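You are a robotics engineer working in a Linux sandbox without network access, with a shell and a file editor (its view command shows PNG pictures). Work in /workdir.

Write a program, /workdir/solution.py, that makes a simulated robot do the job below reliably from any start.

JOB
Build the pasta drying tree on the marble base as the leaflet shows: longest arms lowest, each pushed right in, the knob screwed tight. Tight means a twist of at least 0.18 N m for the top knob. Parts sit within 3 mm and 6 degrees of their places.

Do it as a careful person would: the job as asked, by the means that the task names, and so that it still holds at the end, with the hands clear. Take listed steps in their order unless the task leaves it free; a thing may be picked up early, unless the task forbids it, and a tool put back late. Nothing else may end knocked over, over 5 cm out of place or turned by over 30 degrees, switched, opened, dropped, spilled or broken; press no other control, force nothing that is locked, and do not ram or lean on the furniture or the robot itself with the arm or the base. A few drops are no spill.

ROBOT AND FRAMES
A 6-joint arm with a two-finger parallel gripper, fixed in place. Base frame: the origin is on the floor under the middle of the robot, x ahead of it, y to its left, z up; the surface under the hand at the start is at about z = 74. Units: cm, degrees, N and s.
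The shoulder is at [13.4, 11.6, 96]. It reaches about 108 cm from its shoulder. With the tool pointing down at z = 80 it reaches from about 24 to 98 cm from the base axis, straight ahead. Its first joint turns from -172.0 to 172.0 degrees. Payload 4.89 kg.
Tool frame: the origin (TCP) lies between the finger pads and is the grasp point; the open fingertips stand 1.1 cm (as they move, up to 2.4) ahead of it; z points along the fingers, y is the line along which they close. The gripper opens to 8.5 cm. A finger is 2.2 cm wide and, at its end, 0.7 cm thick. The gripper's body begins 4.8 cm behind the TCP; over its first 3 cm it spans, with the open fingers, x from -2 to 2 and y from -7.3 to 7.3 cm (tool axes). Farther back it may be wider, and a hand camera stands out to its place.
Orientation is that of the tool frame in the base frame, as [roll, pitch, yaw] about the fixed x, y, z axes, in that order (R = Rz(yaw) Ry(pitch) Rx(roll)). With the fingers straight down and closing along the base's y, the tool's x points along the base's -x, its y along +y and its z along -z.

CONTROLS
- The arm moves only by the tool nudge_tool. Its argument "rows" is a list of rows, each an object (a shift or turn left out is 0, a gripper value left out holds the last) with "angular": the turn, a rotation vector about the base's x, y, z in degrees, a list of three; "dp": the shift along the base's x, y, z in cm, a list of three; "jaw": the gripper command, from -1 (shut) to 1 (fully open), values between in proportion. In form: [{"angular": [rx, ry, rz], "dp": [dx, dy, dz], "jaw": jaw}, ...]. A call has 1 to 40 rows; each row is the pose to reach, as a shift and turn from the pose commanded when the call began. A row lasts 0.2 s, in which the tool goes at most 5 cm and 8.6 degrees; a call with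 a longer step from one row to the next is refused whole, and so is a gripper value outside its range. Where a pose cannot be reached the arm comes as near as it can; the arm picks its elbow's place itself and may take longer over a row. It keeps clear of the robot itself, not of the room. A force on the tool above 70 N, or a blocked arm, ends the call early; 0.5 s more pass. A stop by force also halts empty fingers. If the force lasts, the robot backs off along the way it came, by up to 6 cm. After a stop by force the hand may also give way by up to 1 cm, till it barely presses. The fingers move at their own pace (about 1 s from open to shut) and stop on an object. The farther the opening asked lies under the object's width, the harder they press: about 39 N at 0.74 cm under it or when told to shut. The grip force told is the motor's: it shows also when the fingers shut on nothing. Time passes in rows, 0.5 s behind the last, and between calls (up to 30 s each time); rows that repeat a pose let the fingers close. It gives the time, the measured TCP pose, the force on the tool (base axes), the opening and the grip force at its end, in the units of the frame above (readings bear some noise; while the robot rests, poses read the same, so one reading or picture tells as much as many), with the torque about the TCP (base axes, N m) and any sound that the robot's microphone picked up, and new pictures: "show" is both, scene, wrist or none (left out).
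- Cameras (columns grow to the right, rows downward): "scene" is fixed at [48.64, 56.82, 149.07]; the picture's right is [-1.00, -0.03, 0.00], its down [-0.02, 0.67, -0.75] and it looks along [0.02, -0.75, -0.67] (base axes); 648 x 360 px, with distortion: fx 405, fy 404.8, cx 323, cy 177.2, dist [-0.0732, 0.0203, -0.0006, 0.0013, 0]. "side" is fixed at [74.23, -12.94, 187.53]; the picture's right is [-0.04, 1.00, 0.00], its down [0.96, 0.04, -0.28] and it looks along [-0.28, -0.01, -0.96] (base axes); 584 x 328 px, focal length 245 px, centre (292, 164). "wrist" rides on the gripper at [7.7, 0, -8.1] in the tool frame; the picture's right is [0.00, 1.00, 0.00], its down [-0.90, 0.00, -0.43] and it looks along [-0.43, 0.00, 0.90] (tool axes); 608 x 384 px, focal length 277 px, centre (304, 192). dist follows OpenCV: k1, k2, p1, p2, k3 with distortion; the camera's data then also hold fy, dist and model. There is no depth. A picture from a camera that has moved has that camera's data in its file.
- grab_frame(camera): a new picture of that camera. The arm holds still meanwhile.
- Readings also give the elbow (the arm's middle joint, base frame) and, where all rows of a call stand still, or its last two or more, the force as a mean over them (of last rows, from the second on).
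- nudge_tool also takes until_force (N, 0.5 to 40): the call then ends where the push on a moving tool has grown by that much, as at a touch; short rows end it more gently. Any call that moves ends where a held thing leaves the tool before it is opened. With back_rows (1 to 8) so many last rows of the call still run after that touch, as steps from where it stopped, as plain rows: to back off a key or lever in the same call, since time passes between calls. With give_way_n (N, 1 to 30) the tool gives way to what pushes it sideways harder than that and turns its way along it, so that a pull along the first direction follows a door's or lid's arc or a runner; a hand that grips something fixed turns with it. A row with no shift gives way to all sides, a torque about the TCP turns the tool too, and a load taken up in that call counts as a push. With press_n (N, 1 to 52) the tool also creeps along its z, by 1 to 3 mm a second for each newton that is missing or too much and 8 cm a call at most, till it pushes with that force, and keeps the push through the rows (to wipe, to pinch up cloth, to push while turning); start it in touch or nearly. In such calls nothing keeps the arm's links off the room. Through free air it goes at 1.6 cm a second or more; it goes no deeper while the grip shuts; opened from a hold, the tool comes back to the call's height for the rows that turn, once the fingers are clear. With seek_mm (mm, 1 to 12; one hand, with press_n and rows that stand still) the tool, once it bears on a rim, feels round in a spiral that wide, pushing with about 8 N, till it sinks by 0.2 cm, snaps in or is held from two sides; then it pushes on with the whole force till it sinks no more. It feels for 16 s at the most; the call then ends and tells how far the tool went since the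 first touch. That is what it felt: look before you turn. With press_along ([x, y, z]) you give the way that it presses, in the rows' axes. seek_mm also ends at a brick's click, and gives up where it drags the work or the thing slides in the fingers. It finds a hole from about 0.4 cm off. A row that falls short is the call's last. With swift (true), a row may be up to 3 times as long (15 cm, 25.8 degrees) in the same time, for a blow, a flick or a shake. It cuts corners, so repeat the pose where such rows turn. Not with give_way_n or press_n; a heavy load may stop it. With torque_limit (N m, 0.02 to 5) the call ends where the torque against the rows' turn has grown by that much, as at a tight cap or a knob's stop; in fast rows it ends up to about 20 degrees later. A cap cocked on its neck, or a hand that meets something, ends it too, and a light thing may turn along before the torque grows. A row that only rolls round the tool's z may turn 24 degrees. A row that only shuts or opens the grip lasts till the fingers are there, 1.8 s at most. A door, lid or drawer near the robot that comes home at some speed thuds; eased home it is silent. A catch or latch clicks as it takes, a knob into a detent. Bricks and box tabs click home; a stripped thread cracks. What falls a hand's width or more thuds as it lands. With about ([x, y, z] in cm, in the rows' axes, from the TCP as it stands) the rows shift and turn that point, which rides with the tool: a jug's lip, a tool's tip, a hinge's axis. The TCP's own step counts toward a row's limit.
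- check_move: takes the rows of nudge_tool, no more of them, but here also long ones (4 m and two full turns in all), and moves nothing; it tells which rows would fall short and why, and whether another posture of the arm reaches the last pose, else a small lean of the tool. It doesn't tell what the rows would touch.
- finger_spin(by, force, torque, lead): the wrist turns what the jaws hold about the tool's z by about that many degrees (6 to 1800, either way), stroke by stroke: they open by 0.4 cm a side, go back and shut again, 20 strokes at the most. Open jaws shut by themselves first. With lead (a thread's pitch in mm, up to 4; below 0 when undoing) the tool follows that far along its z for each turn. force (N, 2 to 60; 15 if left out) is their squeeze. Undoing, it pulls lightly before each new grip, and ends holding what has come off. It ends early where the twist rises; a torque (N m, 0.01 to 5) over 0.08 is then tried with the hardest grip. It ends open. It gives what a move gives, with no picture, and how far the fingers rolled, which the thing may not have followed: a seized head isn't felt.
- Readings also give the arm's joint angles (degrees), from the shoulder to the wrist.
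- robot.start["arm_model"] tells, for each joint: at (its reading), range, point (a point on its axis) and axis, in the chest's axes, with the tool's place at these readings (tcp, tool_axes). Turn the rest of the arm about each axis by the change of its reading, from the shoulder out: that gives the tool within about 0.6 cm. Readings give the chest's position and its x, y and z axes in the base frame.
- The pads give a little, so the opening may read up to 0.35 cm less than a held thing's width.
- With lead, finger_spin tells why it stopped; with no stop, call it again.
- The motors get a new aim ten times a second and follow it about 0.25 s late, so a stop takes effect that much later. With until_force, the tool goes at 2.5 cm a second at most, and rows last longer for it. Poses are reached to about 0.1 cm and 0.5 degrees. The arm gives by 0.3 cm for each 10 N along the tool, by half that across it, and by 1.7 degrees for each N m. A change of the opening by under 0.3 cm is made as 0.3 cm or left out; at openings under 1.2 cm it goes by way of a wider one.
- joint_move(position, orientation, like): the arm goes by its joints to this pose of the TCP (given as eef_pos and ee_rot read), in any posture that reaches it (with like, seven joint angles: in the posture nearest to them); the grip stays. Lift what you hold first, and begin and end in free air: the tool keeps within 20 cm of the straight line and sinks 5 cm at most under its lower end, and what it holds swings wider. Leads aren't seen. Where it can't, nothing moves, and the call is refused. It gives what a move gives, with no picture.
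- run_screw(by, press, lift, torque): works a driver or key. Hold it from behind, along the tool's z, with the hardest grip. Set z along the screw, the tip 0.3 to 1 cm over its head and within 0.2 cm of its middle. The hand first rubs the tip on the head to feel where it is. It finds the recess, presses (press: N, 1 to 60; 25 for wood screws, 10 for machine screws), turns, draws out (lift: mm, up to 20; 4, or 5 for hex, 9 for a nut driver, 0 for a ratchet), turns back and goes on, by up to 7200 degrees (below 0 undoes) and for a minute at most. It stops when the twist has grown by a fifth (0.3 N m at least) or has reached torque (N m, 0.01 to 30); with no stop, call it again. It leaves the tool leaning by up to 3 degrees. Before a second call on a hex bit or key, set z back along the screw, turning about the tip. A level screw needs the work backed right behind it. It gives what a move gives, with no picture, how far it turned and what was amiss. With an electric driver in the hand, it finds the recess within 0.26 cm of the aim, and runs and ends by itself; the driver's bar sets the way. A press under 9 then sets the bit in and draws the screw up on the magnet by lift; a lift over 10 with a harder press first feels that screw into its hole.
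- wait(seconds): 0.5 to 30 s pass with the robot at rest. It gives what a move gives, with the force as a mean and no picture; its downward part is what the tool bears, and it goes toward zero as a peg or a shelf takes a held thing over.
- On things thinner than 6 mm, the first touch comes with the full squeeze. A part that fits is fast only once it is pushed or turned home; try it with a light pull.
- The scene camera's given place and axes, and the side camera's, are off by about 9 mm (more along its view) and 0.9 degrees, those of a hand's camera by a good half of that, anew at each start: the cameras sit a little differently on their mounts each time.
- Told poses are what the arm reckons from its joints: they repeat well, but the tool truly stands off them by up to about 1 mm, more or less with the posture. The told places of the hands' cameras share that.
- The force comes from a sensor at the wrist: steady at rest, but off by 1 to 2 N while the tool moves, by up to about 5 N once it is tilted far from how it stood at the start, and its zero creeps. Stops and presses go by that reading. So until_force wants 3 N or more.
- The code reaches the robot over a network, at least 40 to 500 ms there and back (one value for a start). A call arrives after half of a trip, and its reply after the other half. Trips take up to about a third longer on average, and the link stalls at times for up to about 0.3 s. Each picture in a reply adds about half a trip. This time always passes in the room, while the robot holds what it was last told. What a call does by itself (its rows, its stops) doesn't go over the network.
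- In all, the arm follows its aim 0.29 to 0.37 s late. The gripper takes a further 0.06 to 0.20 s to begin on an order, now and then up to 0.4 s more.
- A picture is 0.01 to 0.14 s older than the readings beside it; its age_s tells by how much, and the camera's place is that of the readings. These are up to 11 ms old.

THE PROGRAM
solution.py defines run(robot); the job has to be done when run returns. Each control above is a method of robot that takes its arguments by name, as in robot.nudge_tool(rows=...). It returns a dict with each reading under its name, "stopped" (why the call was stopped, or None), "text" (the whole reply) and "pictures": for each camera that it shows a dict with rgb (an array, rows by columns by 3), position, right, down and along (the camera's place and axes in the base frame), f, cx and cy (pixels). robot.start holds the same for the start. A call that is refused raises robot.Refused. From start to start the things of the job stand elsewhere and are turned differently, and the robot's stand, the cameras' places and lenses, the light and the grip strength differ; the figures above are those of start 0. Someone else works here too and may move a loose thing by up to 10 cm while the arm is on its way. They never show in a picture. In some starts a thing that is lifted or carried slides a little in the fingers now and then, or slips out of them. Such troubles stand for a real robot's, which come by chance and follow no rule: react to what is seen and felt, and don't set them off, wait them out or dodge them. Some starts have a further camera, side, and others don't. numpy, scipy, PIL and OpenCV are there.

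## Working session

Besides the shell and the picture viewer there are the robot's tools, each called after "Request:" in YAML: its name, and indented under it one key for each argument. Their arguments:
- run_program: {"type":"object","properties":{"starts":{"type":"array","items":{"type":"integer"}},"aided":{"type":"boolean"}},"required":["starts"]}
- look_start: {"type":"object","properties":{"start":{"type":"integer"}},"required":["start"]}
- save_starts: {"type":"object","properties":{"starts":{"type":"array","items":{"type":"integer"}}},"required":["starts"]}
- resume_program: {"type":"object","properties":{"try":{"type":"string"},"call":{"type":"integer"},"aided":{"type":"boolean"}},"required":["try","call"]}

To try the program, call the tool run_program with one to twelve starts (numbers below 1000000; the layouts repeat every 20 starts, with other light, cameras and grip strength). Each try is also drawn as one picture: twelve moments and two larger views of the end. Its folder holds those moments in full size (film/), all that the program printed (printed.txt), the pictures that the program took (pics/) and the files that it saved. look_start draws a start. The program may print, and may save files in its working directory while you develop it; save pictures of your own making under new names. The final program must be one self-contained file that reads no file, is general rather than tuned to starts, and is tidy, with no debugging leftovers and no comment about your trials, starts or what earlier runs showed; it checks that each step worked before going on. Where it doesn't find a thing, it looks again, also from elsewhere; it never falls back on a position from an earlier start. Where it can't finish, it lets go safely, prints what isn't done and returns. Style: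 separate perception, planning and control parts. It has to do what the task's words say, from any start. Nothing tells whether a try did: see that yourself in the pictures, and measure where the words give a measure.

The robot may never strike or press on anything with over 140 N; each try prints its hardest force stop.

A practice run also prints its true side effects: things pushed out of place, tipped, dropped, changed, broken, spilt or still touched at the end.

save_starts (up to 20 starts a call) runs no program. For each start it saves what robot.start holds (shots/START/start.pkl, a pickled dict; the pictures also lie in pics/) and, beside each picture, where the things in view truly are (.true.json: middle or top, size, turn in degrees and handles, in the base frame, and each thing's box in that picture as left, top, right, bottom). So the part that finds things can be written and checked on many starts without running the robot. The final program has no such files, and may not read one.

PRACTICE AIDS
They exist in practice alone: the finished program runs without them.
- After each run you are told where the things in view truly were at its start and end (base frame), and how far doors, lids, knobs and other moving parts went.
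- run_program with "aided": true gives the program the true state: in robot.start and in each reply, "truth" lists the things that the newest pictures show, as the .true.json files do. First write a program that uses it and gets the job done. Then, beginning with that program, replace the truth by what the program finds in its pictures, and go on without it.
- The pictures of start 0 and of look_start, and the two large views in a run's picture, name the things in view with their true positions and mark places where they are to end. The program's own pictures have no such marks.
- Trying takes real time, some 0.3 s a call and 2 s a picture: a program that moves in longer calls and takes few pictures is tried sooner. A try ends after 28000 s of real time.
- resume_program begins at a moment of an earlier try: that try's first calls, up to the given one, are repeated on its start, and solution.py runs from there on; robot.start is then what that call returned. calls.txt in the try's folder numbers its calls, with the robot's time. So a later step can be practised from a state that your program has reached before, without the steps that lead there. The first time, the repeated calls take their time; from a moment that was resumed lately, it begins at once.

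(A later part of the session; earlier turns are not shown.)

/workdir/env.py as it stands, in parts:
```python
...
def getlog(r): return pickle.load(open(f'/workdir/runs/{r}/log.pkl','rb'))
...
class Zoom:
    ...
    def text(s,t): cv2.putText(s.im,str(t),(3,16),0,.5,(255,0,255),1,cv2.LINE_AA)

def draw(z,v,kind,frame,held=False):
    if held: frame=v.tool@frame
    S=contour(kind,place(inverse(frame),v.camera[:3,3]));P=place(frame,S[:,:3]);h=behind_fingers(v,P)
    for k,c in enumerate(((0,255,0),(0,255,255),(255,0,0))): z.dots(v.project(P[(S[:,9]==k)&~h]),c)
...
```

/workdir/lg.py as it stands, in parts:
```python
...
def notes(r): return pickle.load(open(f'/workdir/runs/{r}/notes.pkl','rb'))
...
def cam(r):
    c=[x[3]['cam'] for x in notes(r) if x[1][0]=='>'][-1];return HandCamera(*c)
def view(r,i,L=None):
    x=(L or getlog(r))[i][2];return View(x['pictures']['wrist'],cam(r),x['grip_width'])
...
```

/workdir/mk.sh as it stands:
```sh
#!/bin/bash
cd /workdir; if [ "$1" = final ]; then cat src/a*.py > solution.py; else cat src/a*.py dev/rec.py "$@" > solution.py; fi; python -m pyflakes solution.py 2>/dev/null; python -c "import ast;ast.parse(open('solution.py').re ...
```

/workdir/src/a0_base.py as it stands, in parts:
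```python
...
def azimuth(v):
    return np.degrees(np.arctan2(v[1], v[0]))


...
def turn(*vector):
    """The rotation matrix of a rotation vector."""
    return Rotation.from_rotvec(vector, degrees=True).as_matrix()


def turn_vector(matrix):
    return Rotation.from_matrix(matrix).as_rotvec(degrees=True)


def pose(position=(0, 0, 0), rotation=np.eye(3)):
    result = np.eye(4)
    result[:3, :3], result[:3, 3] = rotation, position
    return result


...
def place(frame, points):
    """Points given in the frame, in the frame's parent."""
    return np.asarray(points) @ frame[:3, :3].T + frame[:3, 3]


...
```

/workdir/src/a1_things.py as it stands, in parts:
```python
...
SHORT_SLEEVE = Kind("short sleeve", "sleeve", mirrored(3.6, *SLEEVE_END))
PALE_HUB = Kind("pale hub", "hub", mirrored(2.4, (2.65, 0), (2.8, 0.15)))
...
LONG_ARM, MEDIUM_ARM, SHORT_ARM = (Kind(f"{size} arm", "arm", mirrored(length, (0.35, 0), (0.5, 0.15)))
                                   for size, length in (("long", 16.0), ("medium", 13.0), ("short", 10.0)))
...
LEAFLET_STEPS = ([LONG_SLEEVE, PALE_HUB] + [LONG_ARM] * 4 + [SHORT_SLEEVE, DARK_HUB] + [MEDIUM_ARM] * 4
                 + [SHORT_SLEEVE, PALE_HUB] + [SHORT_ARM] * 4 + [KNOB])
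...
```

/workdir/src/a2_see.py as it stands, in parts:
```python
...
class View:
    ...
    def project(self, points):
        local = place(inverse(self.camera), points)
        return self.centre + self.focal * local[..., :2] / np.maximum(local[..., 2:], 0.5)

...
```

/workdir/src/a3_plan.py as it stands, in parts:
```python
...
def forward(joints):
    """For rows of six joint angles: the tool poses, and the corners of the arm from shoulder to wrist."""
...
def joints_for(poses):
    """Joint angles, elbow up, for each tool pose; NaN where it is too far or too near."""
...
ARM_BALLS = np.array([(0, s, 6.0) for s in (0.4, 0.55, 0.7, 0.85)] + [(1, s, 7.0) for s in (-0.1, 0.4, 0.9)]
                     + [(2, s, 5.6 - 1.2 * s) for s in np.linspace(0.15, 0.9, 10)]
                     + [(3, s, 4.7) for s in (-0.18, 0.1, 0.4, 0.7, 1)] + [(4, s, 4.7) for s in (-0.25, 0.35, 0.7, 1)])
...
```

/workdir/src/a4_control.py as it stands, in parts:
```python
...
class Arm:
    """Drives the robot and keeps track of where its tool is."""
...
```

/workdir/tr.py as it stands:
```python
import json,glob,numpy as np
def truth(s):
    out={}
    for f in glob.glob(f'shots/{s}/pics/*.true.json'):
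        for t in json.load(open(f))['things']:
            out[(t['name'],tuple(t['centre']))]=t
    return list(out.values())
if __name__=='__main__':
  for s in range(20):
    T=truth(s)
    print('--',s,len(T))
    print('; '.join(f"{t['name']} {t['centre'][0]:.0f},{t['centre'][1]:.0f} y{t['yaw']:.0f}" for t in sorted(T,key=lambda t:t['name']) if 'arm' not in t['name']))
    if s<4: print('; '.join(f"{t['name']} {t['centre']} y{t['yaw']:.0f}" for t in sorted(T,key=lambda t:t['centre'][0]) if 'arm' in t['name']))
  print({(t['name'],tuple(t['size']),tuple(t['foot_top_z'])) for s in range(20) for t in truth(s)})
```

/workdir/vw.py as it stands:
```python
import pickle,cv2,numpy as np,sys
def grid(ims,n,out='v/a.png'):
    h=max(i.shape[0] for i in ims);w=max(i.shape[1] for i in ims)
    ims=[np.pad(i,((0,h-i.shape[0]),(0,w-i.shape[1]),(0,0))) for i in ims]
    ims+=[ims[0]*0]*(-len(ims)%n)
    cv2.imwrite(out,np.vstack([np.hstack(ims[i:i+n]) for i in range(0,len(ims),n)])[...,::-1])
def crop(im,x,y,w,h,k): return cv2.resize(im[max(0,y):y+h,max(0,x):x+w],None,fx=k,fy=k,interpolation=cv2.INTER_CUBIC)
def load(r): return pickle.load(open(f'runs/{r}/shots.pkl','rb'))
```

View /workdir/runs/016_start4/film.png

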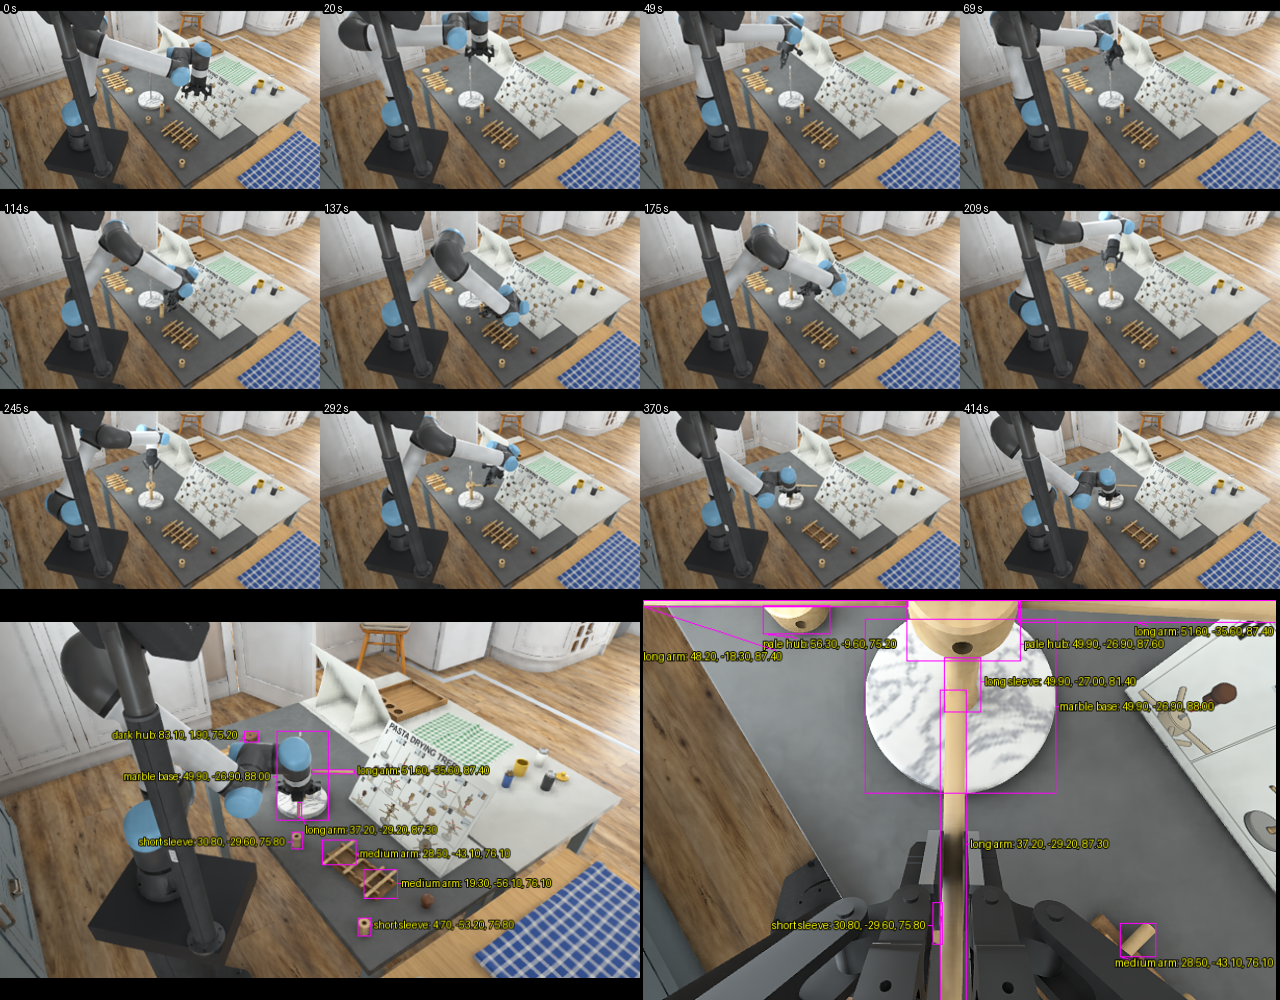

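```bash
cd /workdir && cat > t.py <<'E'
from lg import *
r='016_start4';L=getlog(r);N=notes(r);K={k.name:k for k in LEAFLET_STEPS}
ims=[]
for i in (89,110,123,144,148,164):
    v=view(r,i,L)
    h=[x for x in N if x[0]==i and x[1]=='fit_held'][0];f=[x for x in N if x[0]==i and x[1]=='fit'][0]
    P=h[3][1];tip=place(v.tool@P,[0,0,8])
    z=Zoom(v,v.project(tip)+(0,-15),80,110,5);z0=Zoom(v,v.project(tip)+(0,-15),80,110,5)
    draw(z,v,LONG_ARM,P,True);draw(z,v,PALE_HUB,f[3][1]);z.text(i);ims+=[z0.im,z.im]
    T=[t for t in L[i][2]['truth'] if t['name']=='long arm'];c=(v.tool@P)[:3,3]
    t=min(T,key=lambda t:np.linalg.norm(np.array(t['centre'])-c));print(i,c,t['centre'],t['yaw'],t['tilt'],azimuth((v.tool@P)[:3,2]),np.degrees(np.arcsin((v.tool@P)[2,2])), f[3][1][:3,3],[ (t['centre'],t['yaw']) for t in L[i][2]['truth'] if t['name']=='pale hub'][0],azimuth(f[3][1][:3,0]))
grid(ims[:8],4)
print(t)
E
python t.py
```

```text
89 [ 62.107 -24.739  87.555] [62.0, -24.7, 87.5] 10.0 6 -169.97584119765395 0.06936201674185075 [ 49.908 -26.951  87.491] ([56.3, -9.6, 75.2], 27.0) 100.51012414318559
110 [ 51.983 -38.914  87.569] [52.0, -39.1, 87.5] -80.0 11 100.35033153777663 0.27661222329788787 [ 49.863 -26.874  87.565] ([56.3, -9.6, 75.2], 27.0) 100.96817761174826
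123 [ 47.774 -14.676  87.531] [47.7, -14.8, 87.4] 100.0 9 -79.98218004138755 0.1963932306758026 [ 49.978 -26.955  87.57 ] ([56.3, -9.6, 75.2], 27.0) 101.23903989022371
144 [ 38.548 -28.917  87.572] [37.8, -29.1, 87.2] -170.0 11 9.863535451534958 2.9441620027726145 [ 49.927 -26.911  87.549] ([56.3, -9.6, 75.2], 27.0) 101.35749969859657
148 [ 38.58  -29.102  87.502] [37.8, -29.3, 87.2] -169.0 11 11.381515586518258 3.8955689467980386 [ 49.932 -26.878  87.554] ([56.3, -9.6, 75.2], 27.0) 101.23656246201386
164 [ 38.789 -29.334  87.543] [37.3, -29.7, 87.3] -169.0 11 11.42901690896156 2.317806893922565 [ 49.982 -26.853  87.568] ([56.3, -9.6, 75.2], 27.0) 101.3876539812323
{'name': 'long arm', 'centre': [37.3, -29.7, 87.3], 'size': [16.0, 1.0, 1.0], 'yaw': -169.0, 'tilt': 11, 'foot_top_z': [86.7, 88.0]}
```

View /workdir/v/a.png

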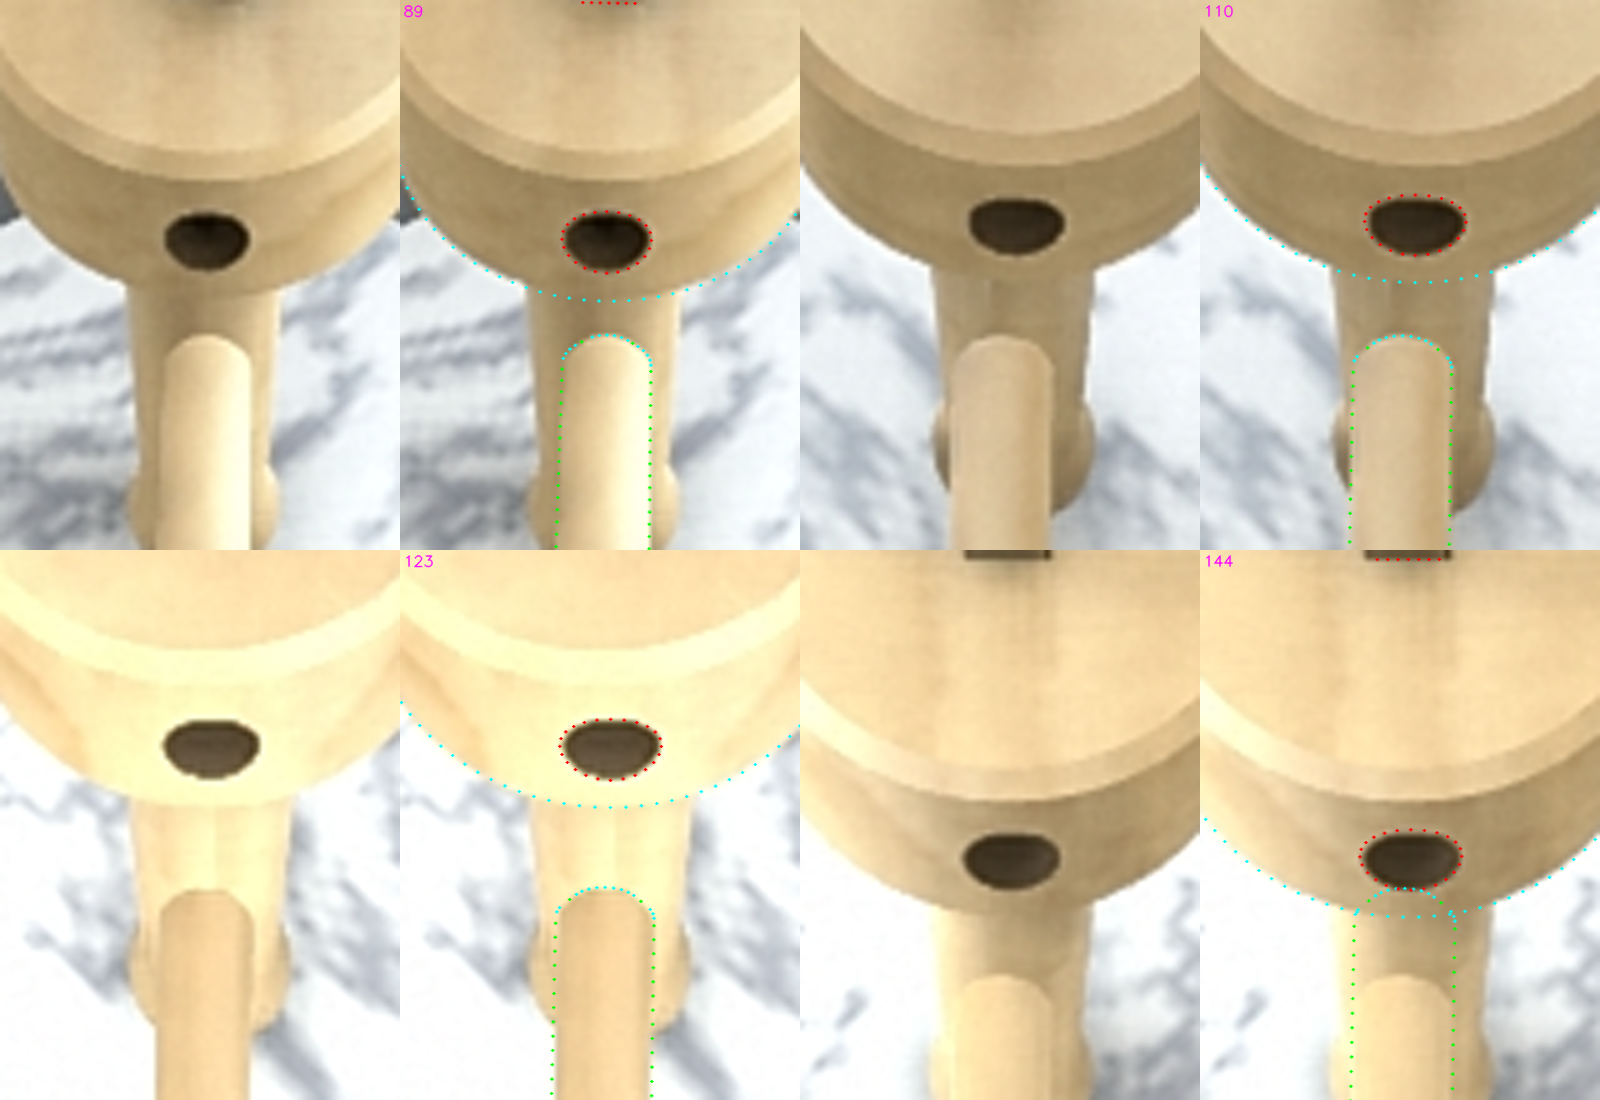

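```bash
cd /workdir && cat > t.py <<'E'
from lg import *
for r in ('016_start4','016_start7','016_start0'):
    L=getlog(r);N=notes(r)
    s=[x[3] for x in N if x[1]=='>step'][0]['site']
    print(r,'rod',s['rod'][:3,3],'cam',cam(r).error)
    print(' '.join(f"{p[1][:7]}:{p[2][2,3]:.2f}" for p in s['loose']))
    for x in N:
        if x[1]=='fit_resting' and 'arm' in x[2][0][0][1]:
            i=x[0];P=x[3][1]
            T=[t for t in L[i][2]['truth'] if 'arm' in t['name']];t=min(T,key=lambda t:np.linalg.norm(np.array(t['centre'])-P[:3,3]))
            print(i,'rest',P[:3,3],t['centre'],t['foot_top_z'],t['tilt'])
        if x[1]=='fit_held' and 'arm' in x[2][0][0]:
            i=x[0];P=view(r,i,L).tool@x[2][0][1];Q=view(r,i,L).tool@x[3][1]
            T=[t for t in L[i][2]['truth'] if 'arm' in t['name']];t=min(T,key=lambda t:np.linalg.norm(np.array(t['centre'])-P[:3,3]))
            print(i,'held',P[:3,3],Q[:3,3],t['centre'],t['foot_top_z'],t['tilt'],'w',L[i][2]['grip_width'])
E
python t.py | grep -v '^1[4-6]. held'; python lg.py 016_start7 50 400 | grep -E "fit|until_force=3|!" | cut -c1-130
```

```text
016_start4 rod [ 49.928 -26.894 100.67 ] cam [ 0.128  0.124 -0.615 -0.286  0.447 -0.881]
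medium :76.12 long ar:76.12 long ar:76.11 long sl:79.00 pale hu:75.22 long ar:76.11 medium :76.13 medium :76.10 dark hu:75.18 short a:76.11 short a:76.09 long ar:76.10 pale hu:75.18 short a:76.10 medium :76.10 short a:76.09 short s:75.80 short s:75.82 knob:76.02
83 rest [71.171  9.029 76.123] [71.2, 9.0, 76.1] [75.5, 76.6] 6
89 held [ 62.056 -24.729  87.557] [ 62.107 -24.739  87.555] [62.0, -24.7, 87.5] [86.9, 88.0] 6 w 1.0
93 held [ 61.978 -24.731  87.515] [ 61.983 -24.739  87.514] [61.9, -24.7, 87.4] [86.8, 88.0] 6 w 1.0
97 held [ 62.006 -24.68   87.534] [ 62.006 -24.679  87.533] [61.9, -24.7, 87.4] [86.8, 88.0] 6 w 1.0
104 rest [61.722  0.289 76.114] [61.7, 0.3, 76.1] [75.5, 76.7] 8
110 held [ 52.048 -39.032  87.566] [ 51.983 -38.914  87.569] [52.0, -39.1, 87.5] [86.5, 88.4] 11 w 0.96
117 rest [ 26.738 -45.626  76.114] [26.7, -45.6, 76.1] [75.5, 76.6] 6
123 held [ 47.758 -14.772  87.537] [ 47.774 -14.676  87.531] [47.7, -14.8, 87.4] [86.8, 88.0] 9 w 1.0
127 held [ 47.669 -14.856  87.592] [ 47.673 -14.851  87.589] [47.6, -15.0, 87.5] [86.9, 88.1] 9 w 1.0
131 held [ 47.618 -14.864  87.56 ] [ 47.62  -14.865  87.557] [47.6, -15.0, 87.5] [86.8, 88.1] 9 w 1.0
138 rest [ 23.018 -50.874  76.097] [23.0, -50.9, 76.1] [75.5, 76.7] 8
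016_start7 rod [ 49.669 -38.067 100.764] cam [0.118 0.168 0.385 0.084 0.241 0.118]
long ar:76.07 long ar:76.09 medium :76.09 medium :76.08 short a:76.07 medium :76.06 long ar:76.08 short a:76.08 pale hu:75.18 long ar:76.09 short a:76.07 pale hu:75.22 long sl:79.04 knob:76.01 medium :76.11 short a:76.10 dark hu:75.20 short s:75.82 short s:75.80
73 rest [ 32.67  -48.234  76.097] [32.6, -48.2, 76.1] [75.5, 76.6] 6
79 held [ 61.719 -40.496  87.62 ] [ 61.638 -40.468  87.624] [61.6, -40.5, 87.7] [87.1, 88.2] 7 w 0.99
86 rest [83.267 -3.066 76.112] [83.3, -3.1, 76.1] [75.5, 76.6] 6
92 held [ 51.991 -26.124  87.645] [ 51.972 -26.112  87.649] [52.0, -26.1, 87.6] [87.1, 88.2] 6 w 0.99
99 rest [ 28.588 -53.171  76.105] [28.6, -53.2, 76.1] [75.5, 76.6] 6
105 held [ 47.268 -50.288  87.678] [ 47.274 -50.329  87.677] [47.3, -50.3, 87.6] [87.1, 88.2] 6 w 0.99
112 rest [ 75.507 -13.279  76.114] [75.5, -13.3, 76.1] [75.5, 76.7] 8
118 held [ 37.522 -35.765  87.672] [ 37.518 -35.785  87.668] [37.5, -35.8, 87.6] [87.1, 88.2] 9 w 0.99
016_start0 rod [ 57.261 -23.787 100.698] cam [-0.575  0.219 -0.345 -0.377  0.001 -0.005]
pale hu:75.19 dark hu:75.17 medium :76.08 short a:76.08 long ar:76.09 short a:76.10 pale hu:75.17 knob:75.96 long ar:76.08 medium :76.11 long ar:76.09 short s:75.80 medium :76.09 medium :76.09 long ar:76.09 short a:76.08 long sl:79.00 short s:75.79 short a:76.08
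    fit long sleeve -0.00 -0.01 -0.01 0.01 -0.02 -0.00 | 0.91 0.99 0.86
    fit_resting 0.03 0.01 -0.01 0.00 0.00 1.51 | 0.95 0.98 1.00
    fit_held pale hub 0.06 0.06 -0.09 0.03 -0.01 -0.49 | nan 0.95 0.71
    fit_rod -0.10 0.03 0.04 0.00 0.00 0.00
    fit pale hub -0.03 0.02 -0.03 -0.00 0.00 0.00 | 0.90 0.90 nan
    fit_resting 0.02 -0.11 0.00 -0.09 0.00 -0.00 | 1.00 1.00 nan
    fit_held long arm 0.00 0.01 0.08 -0.07 0.00 -0.00 | 0.88 0.33 nan
    fit pale hub -0.00 0.08 0.02 0.00 0.03 0.32 | 1.00 0.82 0.54
81 210s 30r[-2.8 0.5 0.0] until_force=3 @ 59.06 -39.88 89.43 F 0.5 -1.5 -0.1 w0.99 stopped in row 28: the force on the tool change
    fit_resting 0.02 -0.02 -0.02 -0.08 0.00 -0.00 | 1.00 1.00 nan
    fit_held long arm 0.00 0.02 -0.01 0.09 0.00 -0.00 | 0.89 0.73 nan
    fit pale hub -0.01 0.04 -0.01 -0.03 0.01 -0.83 | 0.94 0.84 0.62
94 239s 29r[-0.6 -2.8 0.0] until_force=3 @ 51.66 -28.75 89.37 F 2.1 2.4 1.1 w0.99 stopped in row 27: the force on the tool changed
    fit_resting 0.01 -0.12 -0.01 -0.12 -0.00 -0.00 | 1.00 1.00 nan
    fit_held long arm -0.00 0.01 -0.04 -0.21 -0.00 -0.00 | 0.62 0.12 nan
    fit pale hub 0.02 0.07 0.00 -0.06 0.02 -0.74 | 1.00 0.83 0.88
107 269s 30r[0.6 2.8 -0.0] until_force=3 @ 47.68 -47.63 89.23 F -4.8 -3.4 -1.9 w0.99 stopped in row 29: the force on the tool chan
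    fit_resting 0.04 0.01 0.03 -0.06 -0.01 -0.00 | 1.00 1.00 nan
    fit_held long arm -0.00 0.02 -0.00 -0.12 -0.01 0.00 | 0.98 1.00 nan
    fit pale hub -0.01 0.07 -0.01 -0.00 -0.03 -1.16 | 0.94 0.78 0.54
120 301s 29r[2.8 -0.6 0.0] until_force=3 @ 40.32 -36.01 89.38 F -1.5 0.5 -1.1 w0.99 stopped in row 27: the force on the tool chang
    fit_resting 0.01 0.02 0.00 -0.00 0.00 0.00 | 0.44 1.00 1.00
    !take the short sleeve is not where it was
```

```bash
cd /workdir && cat > t.py <<'E'
from lg import *
r='016_start0';L=getlog(r)
for i in range(len(L)-2,len(L)):
    n,k,x=L[i];print(i,x['text'][:900]);print(x['joint angles'])
x=L[-2][2];P=pose(x['eef_pos'],Rotation.from_euler('xyz',x['ee_rot'],degrees=True).as_matrix())
T=[pose(P[:3,3]+w['dp'],turn(*w['angular'])@P[:3,:3]) for w in L[-1][1]['rows']]
for i,(t,q) in enumerate(zip(T,joints_for(T))): print(i+1,t[:3,3],q)
print(L[0][2]['arm_model'])
E
python t.py; ls runs/016_start0/film
```

```text
32 time_s: 74.0
eef_pos: [52.26, -25.12, 108.18]
ee_rot: [-179.9, 20.0, 15.0]
force: [0.1, 0.6, -0.1]
torque: [-0.09, -0.03, 0.0]
grip_width: 8.53
grasp_force: 0.0
joint angles: [-36.1, 11.8, 0.0, 84.7, 83.6, 105.4, 130.6]
elbow: [13.39, -4.6, 137.58]
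joints allow a turn about the tool's z of: [40.0, -300.0]
chest position: [-0.0, 0.0, 96.01]
chest axes: [[1.0, 0.0, 0.0], [0.0, 1.0, 0.0], [0.0, 0.0, 1.0]]
[-36.1, 11.8, 0.0, 84.7, 83.6, 105.4, 130.6]
33 time_s: 102.8
eef_pos: [16.99, -64.42, 93.92]
ee_rot: [-177.2, -53.6, -48.5]
force: [-1.4, 2.6, -1.1]
torque: [-0.44, -0.14, -0.17]
grip_width: 5.05
grasp_force: 0.1
joint angles: [-108.5, 24.1, 0.0, 120.0, 175.2, 43.9, 132.1]
elbow: [1.21, -16.71, 134.77]
out of reach, approached as far as the arm can: row 14 (row 14: the arm would meet the robot's body; short by 3.1 cm and 4.0 degrees)
joints allow a turn about the tool's z of: [40.0, -300.0]
chest position: [-0.01, 0.0, 96.01]
chest axes: [[1.0, -0.0001, 0.0], [0.0001, 1.0, 0.0], [0.0, 0.0, 1.0]]
[-108.5, 24.1, 0.0, 120.0, 175.2, 43.9, 132.1]
1 [ 52.21  -28.797 105.67 ] [-41.17   12.685  87.117  89.936 101.091 130.75 ]
2 [ 51.774 -32.819 103.233] [-46.533  13.597  89.727  96.732  96.537 130.856]
3 [ 50.904 -36.902 101.049] [-51.895  14.511  92.337 103.527  91.983 130.963]
4 [ 49.572 -40.976  99.129] [-57.258  15.425  94.946 110.321  87.428 131.07 ]
5 [ 47.76  -44.962  97.482] [-62.62   16.34   97.554 117.114  82.873 131.177]
6 [ 45.469 -48.78   96.111] [-67.982  17.255 100.161 123.905  78.317 131.284]
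7 [ 42.714 -52.343  95.014] [-73.343  18.17  102.768 130.695  73.762 131.39 ]
8 [ 39.529 -55.571  94.186] [-78.705  19.086 105.373 137.484  69.206 131.496]
9 [ 35.962 -58.386  93.618] [-84.066  20.001 107.979 144.271  64.65  131.602]
10 [ 32.08  -60.722  93.296] [-89.427  20.917 110.584 151.056  60.094 131.707]
11 [ 27.71  -62.612  93.204] [-95.103  21.885 113.342 158.238  55.27  131.817]
12 [ 23.178 -63.857  93.347] [-100.778   22.853  116.1    165.418   50.446  131.926]
13 [ 18.598 -64.435  93.696] [-106.453   23.82   118.858  172.596   45.623  132.033]
14 [ 13.839 -64.321  94.256] [-112.444   24.839  121.771  180.168   40.531  132.144]
15 [ 11.41  -63.97   94.618] [-115.596   25.374  123.304  184.151   37.852  132.2  ]
16 [ 11.41  -63.97   94.618] [-115.596   25.374  123.304  184.151   37.852  132.2  ]
17 [ 10.856 -61.831  90.66 ] [-117.395   28.948  127.372  189.714   36.894  129.623]
18 [ 10.603 -59.036  86.773] [-119.452   33.03   132.023  196.067   35.8    126.675]
19 [ 10.733 -55.999  83.618] [-121.51    37.108  136.675  202.417   34.705  123.725]
20 [ 10.733 -55.999  83.618] [-121.51    37.108  136.675  202.417   34.705  123.725]
{'at': [-32.61, -4.54, 0.0, 104.45, 99.91, 90.02, -32.64], 'range': [[-170.0, 170.0], [-95.0, 112.0], [0.0, 0.0], [2.0, 164.0], [-66.0, 273.0], [-170.0, 170.0], [-175.0, 175.0]], 'point': [[6.0, 0.0, 0.0], [13.44, 11.62, 0.0], [13.44, 11.62, 0.0], [3.54, 2.4, 42.37], [36.07, -18.41, 35.62], [42.91, -7.71, 35.62], [51.34, -13.1, 25.62]], 'axis': [[0.0, 0.0, 1.0], [0.5389, 0.8424, 0.0], [0.0, 0.0, 0.0], [0.5389, 0.8424, 0.0], [-0.5389, -0.8424, 0.0], [-0.8424, 0.5389, 0.0], [-0.0001, -0.0003, -1.0]], 'slides': [False, False, False, False, False, False, False], 'tcp': [51.33, -13.1, 11.41], 'tool_axes': [[-1.0, -0.0005, 0.0001], [-0.0005,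 1.0, -0.0003], [-0.0001, -0.0003, -1.0]]}
00_0s.png
01_5s.png
02_13s.png
03_22s.png
04_29s.png
05_36s.png
06_51s.png
07_58s.png
08_64s.png
09_72s.png
10_103s.png
11_103s.png
```

```bash
cd /workdir && python -c "
from vw import *
ims=[cv2.imread(f)[...,::-1] for f in ('runs/016_start0/film/11_103s.png','runs/016_start0/film/00_0s.png','start0/pics/000_scene.png','start0/pics/000_side.png')]
grid(ims,2)"
```

```text
(no output)
```

View /workdir/v/a.png

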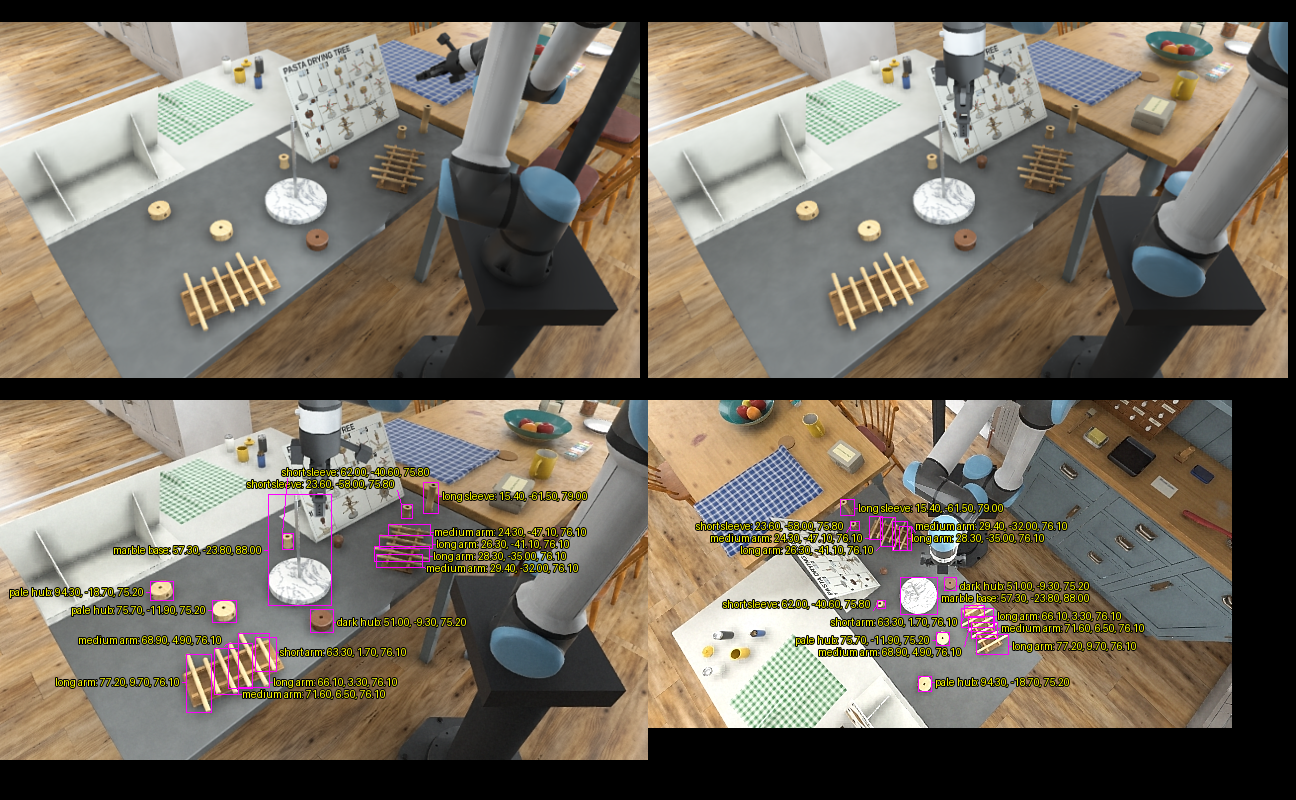

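```bash
cd /workdir && cat > dev/e13.py <<'E'

def experiment(robot):
    import re
    arm=Arm(robot);P=arm.pose;q0=joints_for([P])[0];out=[]
    for sign in (-1,1):
        for lift,bend in ((-40,110),(-20,110),(0,100),(24,120),(24,80),(40,135),(45,60),(70,60)):
            q=np.array([-80. if sign<0 else 40,lift,bend,lift+bend,90,0])
            Q=np.r_[np.linspace(q0,q,7)[1:],[np.r_[a,q[1:]] for a in np.linspace(q[0],sign*168,34)]]
            rows=[dict(dp=(T-P)[:3,3].tolist(),angular=turn_vector(T[:3,:3]@P[:3,:3].T).tolist()) for T in forward(Q)[0]]
            try: t=robot.check_move(rows=rows)['text']
            except Exception as e: t='REF '+str(e)
            m=re.search(r'row (\d+)',t)
            out.append(f"{lift},{bend}:"+(f"{Q[int(m[1])-1,0]:.0f}" if m else t[:40]))
            if sign<0 and lift==24 and bend==120: full=t
    print(' '.join(out));print(full[-400:])
E
./mk.sh dev/e13.py
```

```text
(no output)
```

Request:
run_program:
  starts: [0,4,27]
  aided: true

```text
start 0: the program ran to its end; ended at 4 s after 16 calls; force stops 0; side effects: none; picture: runs/017_start0/film.png
truly, at the start (base frame, cm): marble base middle [57.3, -23.8, 88.0], turned -136.0 degrees; long sleeve middle [15.4, -61.5, 79.0], turned -179.0 degrees; pale hub middle [75.7, -11.9, 75.2], turned 151.0 degrees; long arm middle [77.2, 9.7, 76.1], turned -60.0 degrees; long arm middle [28.3, -35.0, 76.1], turned -18.0 degrees; long arm middle [66.1, 3.3, 76.1], turned -60.0 degrees; long arm middle [26.3, -41.1, 76.1], turned -18.0 degrees; short sleeve middle [23.6, -58.0, 75.8], turned 81.0 degrees; dark hub middle [51.0, -9.3, 75.2], turned -33.0 degrees; medium arm middle [71.6, 6.5, 76.1], turned -60.0 degrees; medium arm middle [24.3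, -47.1, 76.1], turned -18.0 degrees; medium arm middle [29.4, -32.0, 76.1], turned -18.0 degrees; medium arm middle [68.9, 4.9, 76.1], turned -60.0 degrees; short sleeve middle [62.0, -40.6, 75.8], turned 151.0 degrees; pale hub middle [94.3, -18.7, 75.2], turned -37.0 degrees; short arm middle [63.3, 1.7, 76.1], turned -60.0 degrees
truly, at the end (base frame, cm): marble base middle [57.3, -23.8, 88.0], turned -136.0 degrees; long sleeve middle [15.4, -61.5, 79.0], turned -179.0 degrees; pale hub middle [75.7, -11.9, 75.2], turned 151.0 degrees; long arm middle [77.2, 9.7, 76.1], turned -60.0 degrees; long arm middle [28.3, -35.0, 76.1], turned -18.0 degrees; long arm middle [66.1, 3.3, 76.1], turned -60.0 degrees; long arm middle [26.3, -41.1, 76.1], turned -18.0 degrees; short sleeve middle [23.6, -58.0, 75.8], turned 81.0 degrees; dark hub middle [51.0, -9.3, 75.2], turned -33.0 degrees; medium arm middle [71.6, 6.5, 76.1], turned -60.0 degrees; medium arm middle [24.3, -47.1, 76.1], turned -18.0 degrees; medium arm middle [29.4, -32.0, 76.1], turned -18.0 degrees; medium arm middle [68.9, 4.9, 76.1], turned -60.0 degrees; short sleeve middle [62.0, -40.6, 75.8], turned 151.0 degrees; pale hub middle [94.3, -18.7, 75.2], turned -37.0 degrees; short arm middle [63.3, 1.7, 76.1], turned -60.0 degrees
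-40,110:-125 -20,110:-109 0,100:-117 24,120:-109 24,80:-112 40,135:-117 45,60:-123 70,60:-152 -40,110:40 -20,110:40 0,100:118 24,120:129 24,80:129 40,135:125 45,60:125 70,60:125
would fall short: row 18, 19, 20, 21, 22, 23, 24, 25, 26, 27, 28, 29, 30, 31, 32, 33, 34, 35, 36, 37, 38, 39, 40 (row 18: the arm would meet the robot's body; short by 0.8 cm and 1.0 degrees; no clear posture reaches the last pose from here)

start 4: the program ran to its end; ended at 5 s after 16 calls; force stops 0; side effects: none; picture: runs/017_start4/film.png
truly, at the start (base frame, cm): marble base middle [49.9, -26.9, 88.0], turned -123.0 degrees; long sleeve middle [37.1, -36.7, 79.0], turned 55.0 degrees; pale hub middle [56.3, -9.6, 75.2], turned 27.0 degrees; long arm middle [71.2, 9.0, 76.1], turned -47.0 degrees; long arm middle [26.7, -45.6, 76.1], turned -35.0 degrees; long arm middle [61.8, 0.3, 76.1], turned -47.0 degrees; long arm middle [23.0, -50.8, 76.1], turned -35.0 degrees; short sleeve middle [4.7, -53.2, 75.8], turned 134.0 degrees; dark hub middle [83.1, 1.9, 75.2], turned -174.0 degrees; medium arm middle [66.5, 4.7, 76.1], turned -47.0 degrees; medium arm middle [19.4, -56.1, 76.1], turned -35.0 degrees; medium arm middle [28.6, -43.0, 76.1], turned -35.0 degrees; medium arm middle [64.1, 2.5, 76.1], turned -47.0 degrees; short sleeve middle [30.8, -29.6, 75.8], turned -151.0 degrees; pale hub middle [76.2, 15.5, 75.2], turned -34.0 degrees; short arm middle [59.4, -1.8, 76.1], turned -47.0 degrees
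truly, at the end (base frame, cm): marble base middle [49.9, -26.9, 88.0], turned -123.0 degrees; long sleeve middle [37.1, -36.7, 79.0], turned 55.0 degrees; pale hub middle [56.3, -9.6, 75.2], turned 27.0 degrees; long arm middle [71.2, 9.0, 76.1], turned -47.0 degrees; long arm middle [26.7, -45.6, 76.1], turned -35.0 degrees; long arm middle [61.8, 0.3, 76.1], turned -47.0 degrees; long arm middle [23.0, -50.8, 76.1], turned -35.0 degrees; short sleeve middle [4.7, -53.2, 75.8], turned 134.0 degrees; dark hub middle [83.1, 1.9, 75.2], turned -174.0 degrees; medium arm middle [66.5, 4.7, 76.1], turned -47.0 degrees; medium arm middle [19.4, -56.1, 76.1], turned -35.0 degrees; medium arm middle [28.6, -43.0, 76.1], turned -35.0 degrees; medium arm middle [64.1, 2.5, 76.1], turned -47.0 degrees; short sleeve middle [30.8, -29.6, 75.8], turned -151.0 degrees; pale hub middle [76.2, 15.5, 75.2], turned -34.0 degrees; short arm middle [59.4, -1.8, 76.1], turned -47.0 degrees
-40,110:-136 -20,110:-109 0,100:-117 24,120:-109 24,80:-112 40,135:-117 45,60:-123 70,60:-152 -40,110:40 -20,110:40 0,100:118 24,120:129 24,80:129 40,135:125 45,60:125 70,60:125
would fall short: row 18, 19, 20, 21, 22, 23, 24, 25, 26, 27, 28, 29, 30, 31, 32, 33, 34, 35, 36, 37, 38, 39, 40 (row 18: the arm would meet the robot's body; short by 0.8 cm and 1.0 degrees; no clear posture reaches the last pose from here)

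start 27: the program ran to its end; ended at 4 s after 16 calls; force stops 0; side effects: none; picture: runs/017_start27/film.png
truly, at the start (base frame, cm): marble base middle [49.6, -38.1, 88.0], turned 33.0 degrees; long sleeve middle [30.0, -75.1, 79.0], turned 71.0 degrees; pale hub middle [68.7, -23.8, 75.2], turned -95.0 degrees; long arm middle [83.3, -3.1, 76.1], turned -37.0 degrees; long arm middle [32.6, -48.2, 76.1], turned -40.0 degrees; long arm middle [75.5, -13.2, 76.1], turned -37.0 degrees; long arm middle [28.6, -53.2, 76.1], turned -40.0 degrees; short sleeve middle [35.9, -65.6, 75.8], turned -156.0 degrees; dark hub middle [68.3, -50.0, 75.2], turned 41.0 degrees; medium arm middle [79.4, -8.2, 76.1], turned -37.0 degrees; medium arm middle [24.5, -58.1, 76.1], turned -40.0 degrees; medium arm middle [34.7, -45.8, 76.1], turned -40.0 degrees; medium arm middle [77.5, -10.7, 76.1], turned -37.0 degrees; short sleeve middle [17.4, -63.5, 75.8], turned 151.0 degrees; pale hub middle [82.2, -43.1, 75.2], turned 46.0 degrees; short arm middle [73.6, -15.8, 76.1], turned -37.0 degrees
truly, at the end (base frame, cm): marble base middle [49.6, -38.1, 88.0], turned 33.0 degrees; long sleeve middle [30.0, -75.1, 79.0], turned 71.0 degrees; pale hub middle [68.7, -23.8, 75.2], turned -95.0 degrees; long arm middle [83.3, -3.1, 76.1], turned -37.0 degrees; long arm middle [32.6, -48.2, 76.1], turned -40.0 degrees; long arm middle [75.5, -13.2, 76.1], turned -37.0 degrees; long arm middle [28.6, -53.2, 76.1], turned -40.0 degrees; short sleeve middle [35.9, -65.6, 75.8], turned -156.0 degrees; dark hub middle [68.3, -50.0, 75.2], turned 41.0 degrees; medium arm middle [79.4, -8.2, 76.1], turned -37.0 degrees; medium arm middle [24.5, -58.1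, 76.1], turned -40.0 degrees; medium arm middle [34.7, -45.8, 76.1], turned -40.0 degrees; medium arm middle [77.5, -10.7, 76.1], turned -37.0 degrees; short sleeve middle [17.4, -63.5, 75.8], turned 151.0 degrees; pale hub middle [82.2, -43.1, 75.2], turned 46.0 degrees; short arm middle [73.6, -15.8, 76.1], turned -37.0 degrees
-40,110:-125 -20,110:-109 0,100:-117 24,120:-109 24,80:-112 40,135:-117 45,60:-123 70,60:-152 -40,110:40 -20,110:40 0,100:118 24,120:129 24,80:129 40,135:125 45,60:125 70,60:125
would fall short: row 18, 19, 20, 21, 22, 23, 24, 25, 26, 27, 28, 29, 30, 31, 32, 33, 34, 35, 36, 37, 38, 39, 40 (row 18: the arm would meet the robot's body; short by 0.6 cm and 1.0 degrees; no clear posture reaches the last pose from here)
```

```bash
cd /workdir && cat > t.py <<'E'
from env import *
D=[(-20,110,-109),(0,100,-117),(24,120,-109),(24,80,-112),(40,135,-117),(45,60,-123),(70,60,-152),(0,100,118),(24,120,129),(24,80,129),(40,135,125),(45,60,125),(70,60,125)]
Q=np.array([[q-np.sign(q)*1.6,l,b,l+b,90,0] for l,b,q in D])
def gap(p,Q=Q):
    poses,corners=forward(Q);link, share = ARM_BALLS[:, 0].astype(int), ARM_BALLS[:, 1:2]
    pts=corners[:, link] * (1 - share) + corners[:, link + 1] * share
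    d=np.hypot(*(pts[...,:2]-p[:2]).T).T-ARM_BALLS[:,2]-p[2]
    return d.min(1),ARM_BALLS[d.argmin(1),:2]
for x0 in ([-9,-16,3],[-15,-20,3],[-12,-10,3]):
    r=least_squares(lambda p:gap(p)[0],x0,loss='soft_l1');print(r.x,gap(r.x)[0].round(1))
print(gap(r.x)[1].T)
E
python t.py; python -c "
from vw import *
ims=[cv2.imread(f)[...,::-1] for f in ('runs/016_start4/film/00_0s.png','runs/016_start7/film/00_0s.png','runs/014_start1/film/00_0s.png','runs/014_start2/film/00_0s.png')]
grid(ims,2)"
```

```text
[-15.334 -12.98    9.009] [ 1.5 -0.2  1.9  1.   0.4 -1.  -2.  -5.6 -2.8 -2.8  0.3  1.   4. ]
[-15.331 -12.984   9.001] [ 1.5 -0.2  1.9  1.   0.4 -1.  -2.  -5.6 -2.8 -2.8  0.3  1.   4. ]
[-15.346 -12.958   9.045] [ 1.5 -0.2  1.8  0.9  0.3 -1.  -2.  -5.7 -2.9 -2.9  0.2  1.   3.9]
[[ 3.     2.     1.     1.     1.     1.     0.     1.     0.     0.     0.     0.     0.   ]
 [-0.18   0.567  0.9    0.9    0.9    0.9    0.7   -0.1    0.4    0.4    0.4    0.4    0.4  ]]
```

View /workdir/v/a.png

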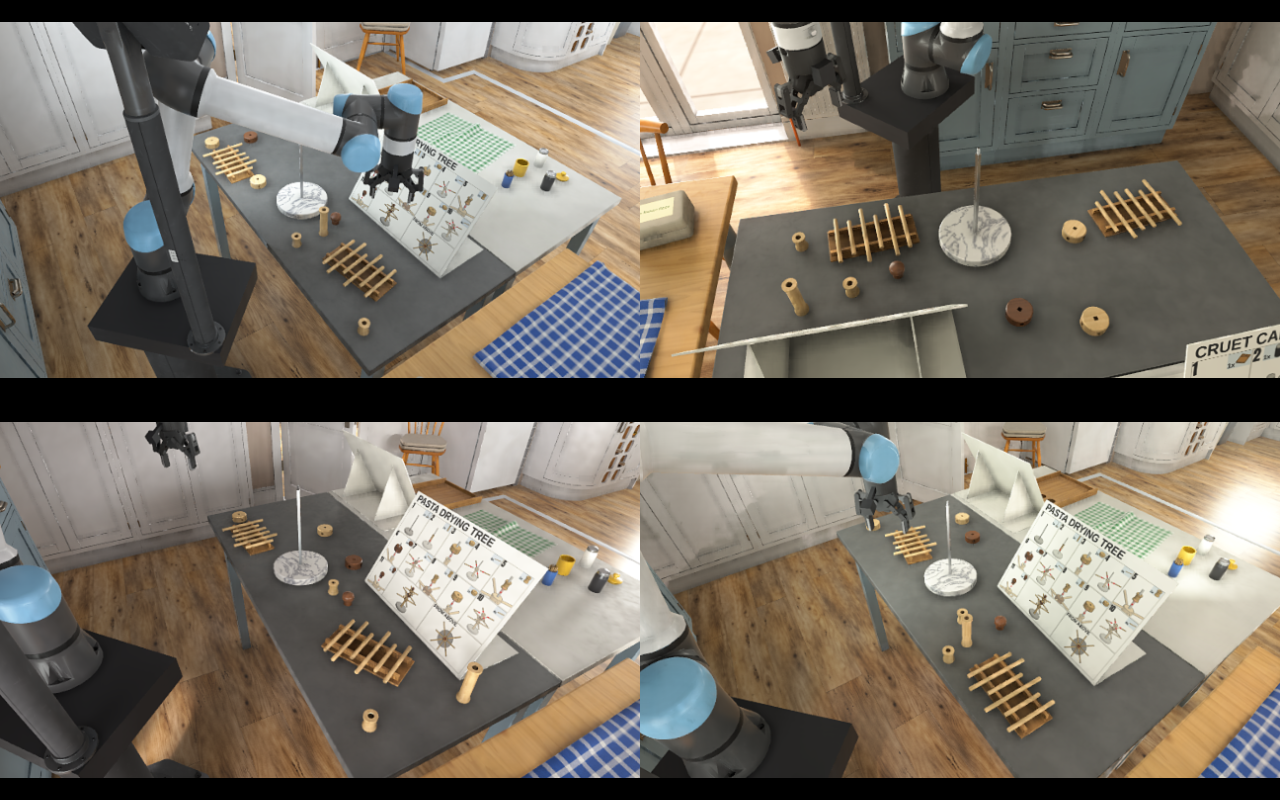

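```bash
cd /workdir && cat > t.py <<'E'
from lg import *
r='016_start7';L=getlog(r);N=notes(r);i=len(L)-1
v=view(r,i,L);f=[x for x in N if x[0]==i and x[1]=='fit_resting'][0]
z=Zoom(v,v.project(f[3][1][:3,3]),101,96,4);z0=Zoom(v,v.project(f[3][1][:3,3]),101,96,4);draw(z,v,SHORT_SLEEVE,f[3][1])
ims=[np.hstack([z0.im,z.im])[:,100:708]]
looks=[i for i,x in enumerate(L) if x[1].get('show') and x[2]['grip_width']>2 and x[2]['grip_width']<2.5 and x[2]['eef_pos'][2]>90];print(looks)
ims+=[view(r,i,L).rgb for i in looks[:3]]+[view('016_start4',i).rgb for i in (102,115)]
grid(ims,3)
E
python t.py
```

```text
[40, 42, 84, 97, 110, 123]
```

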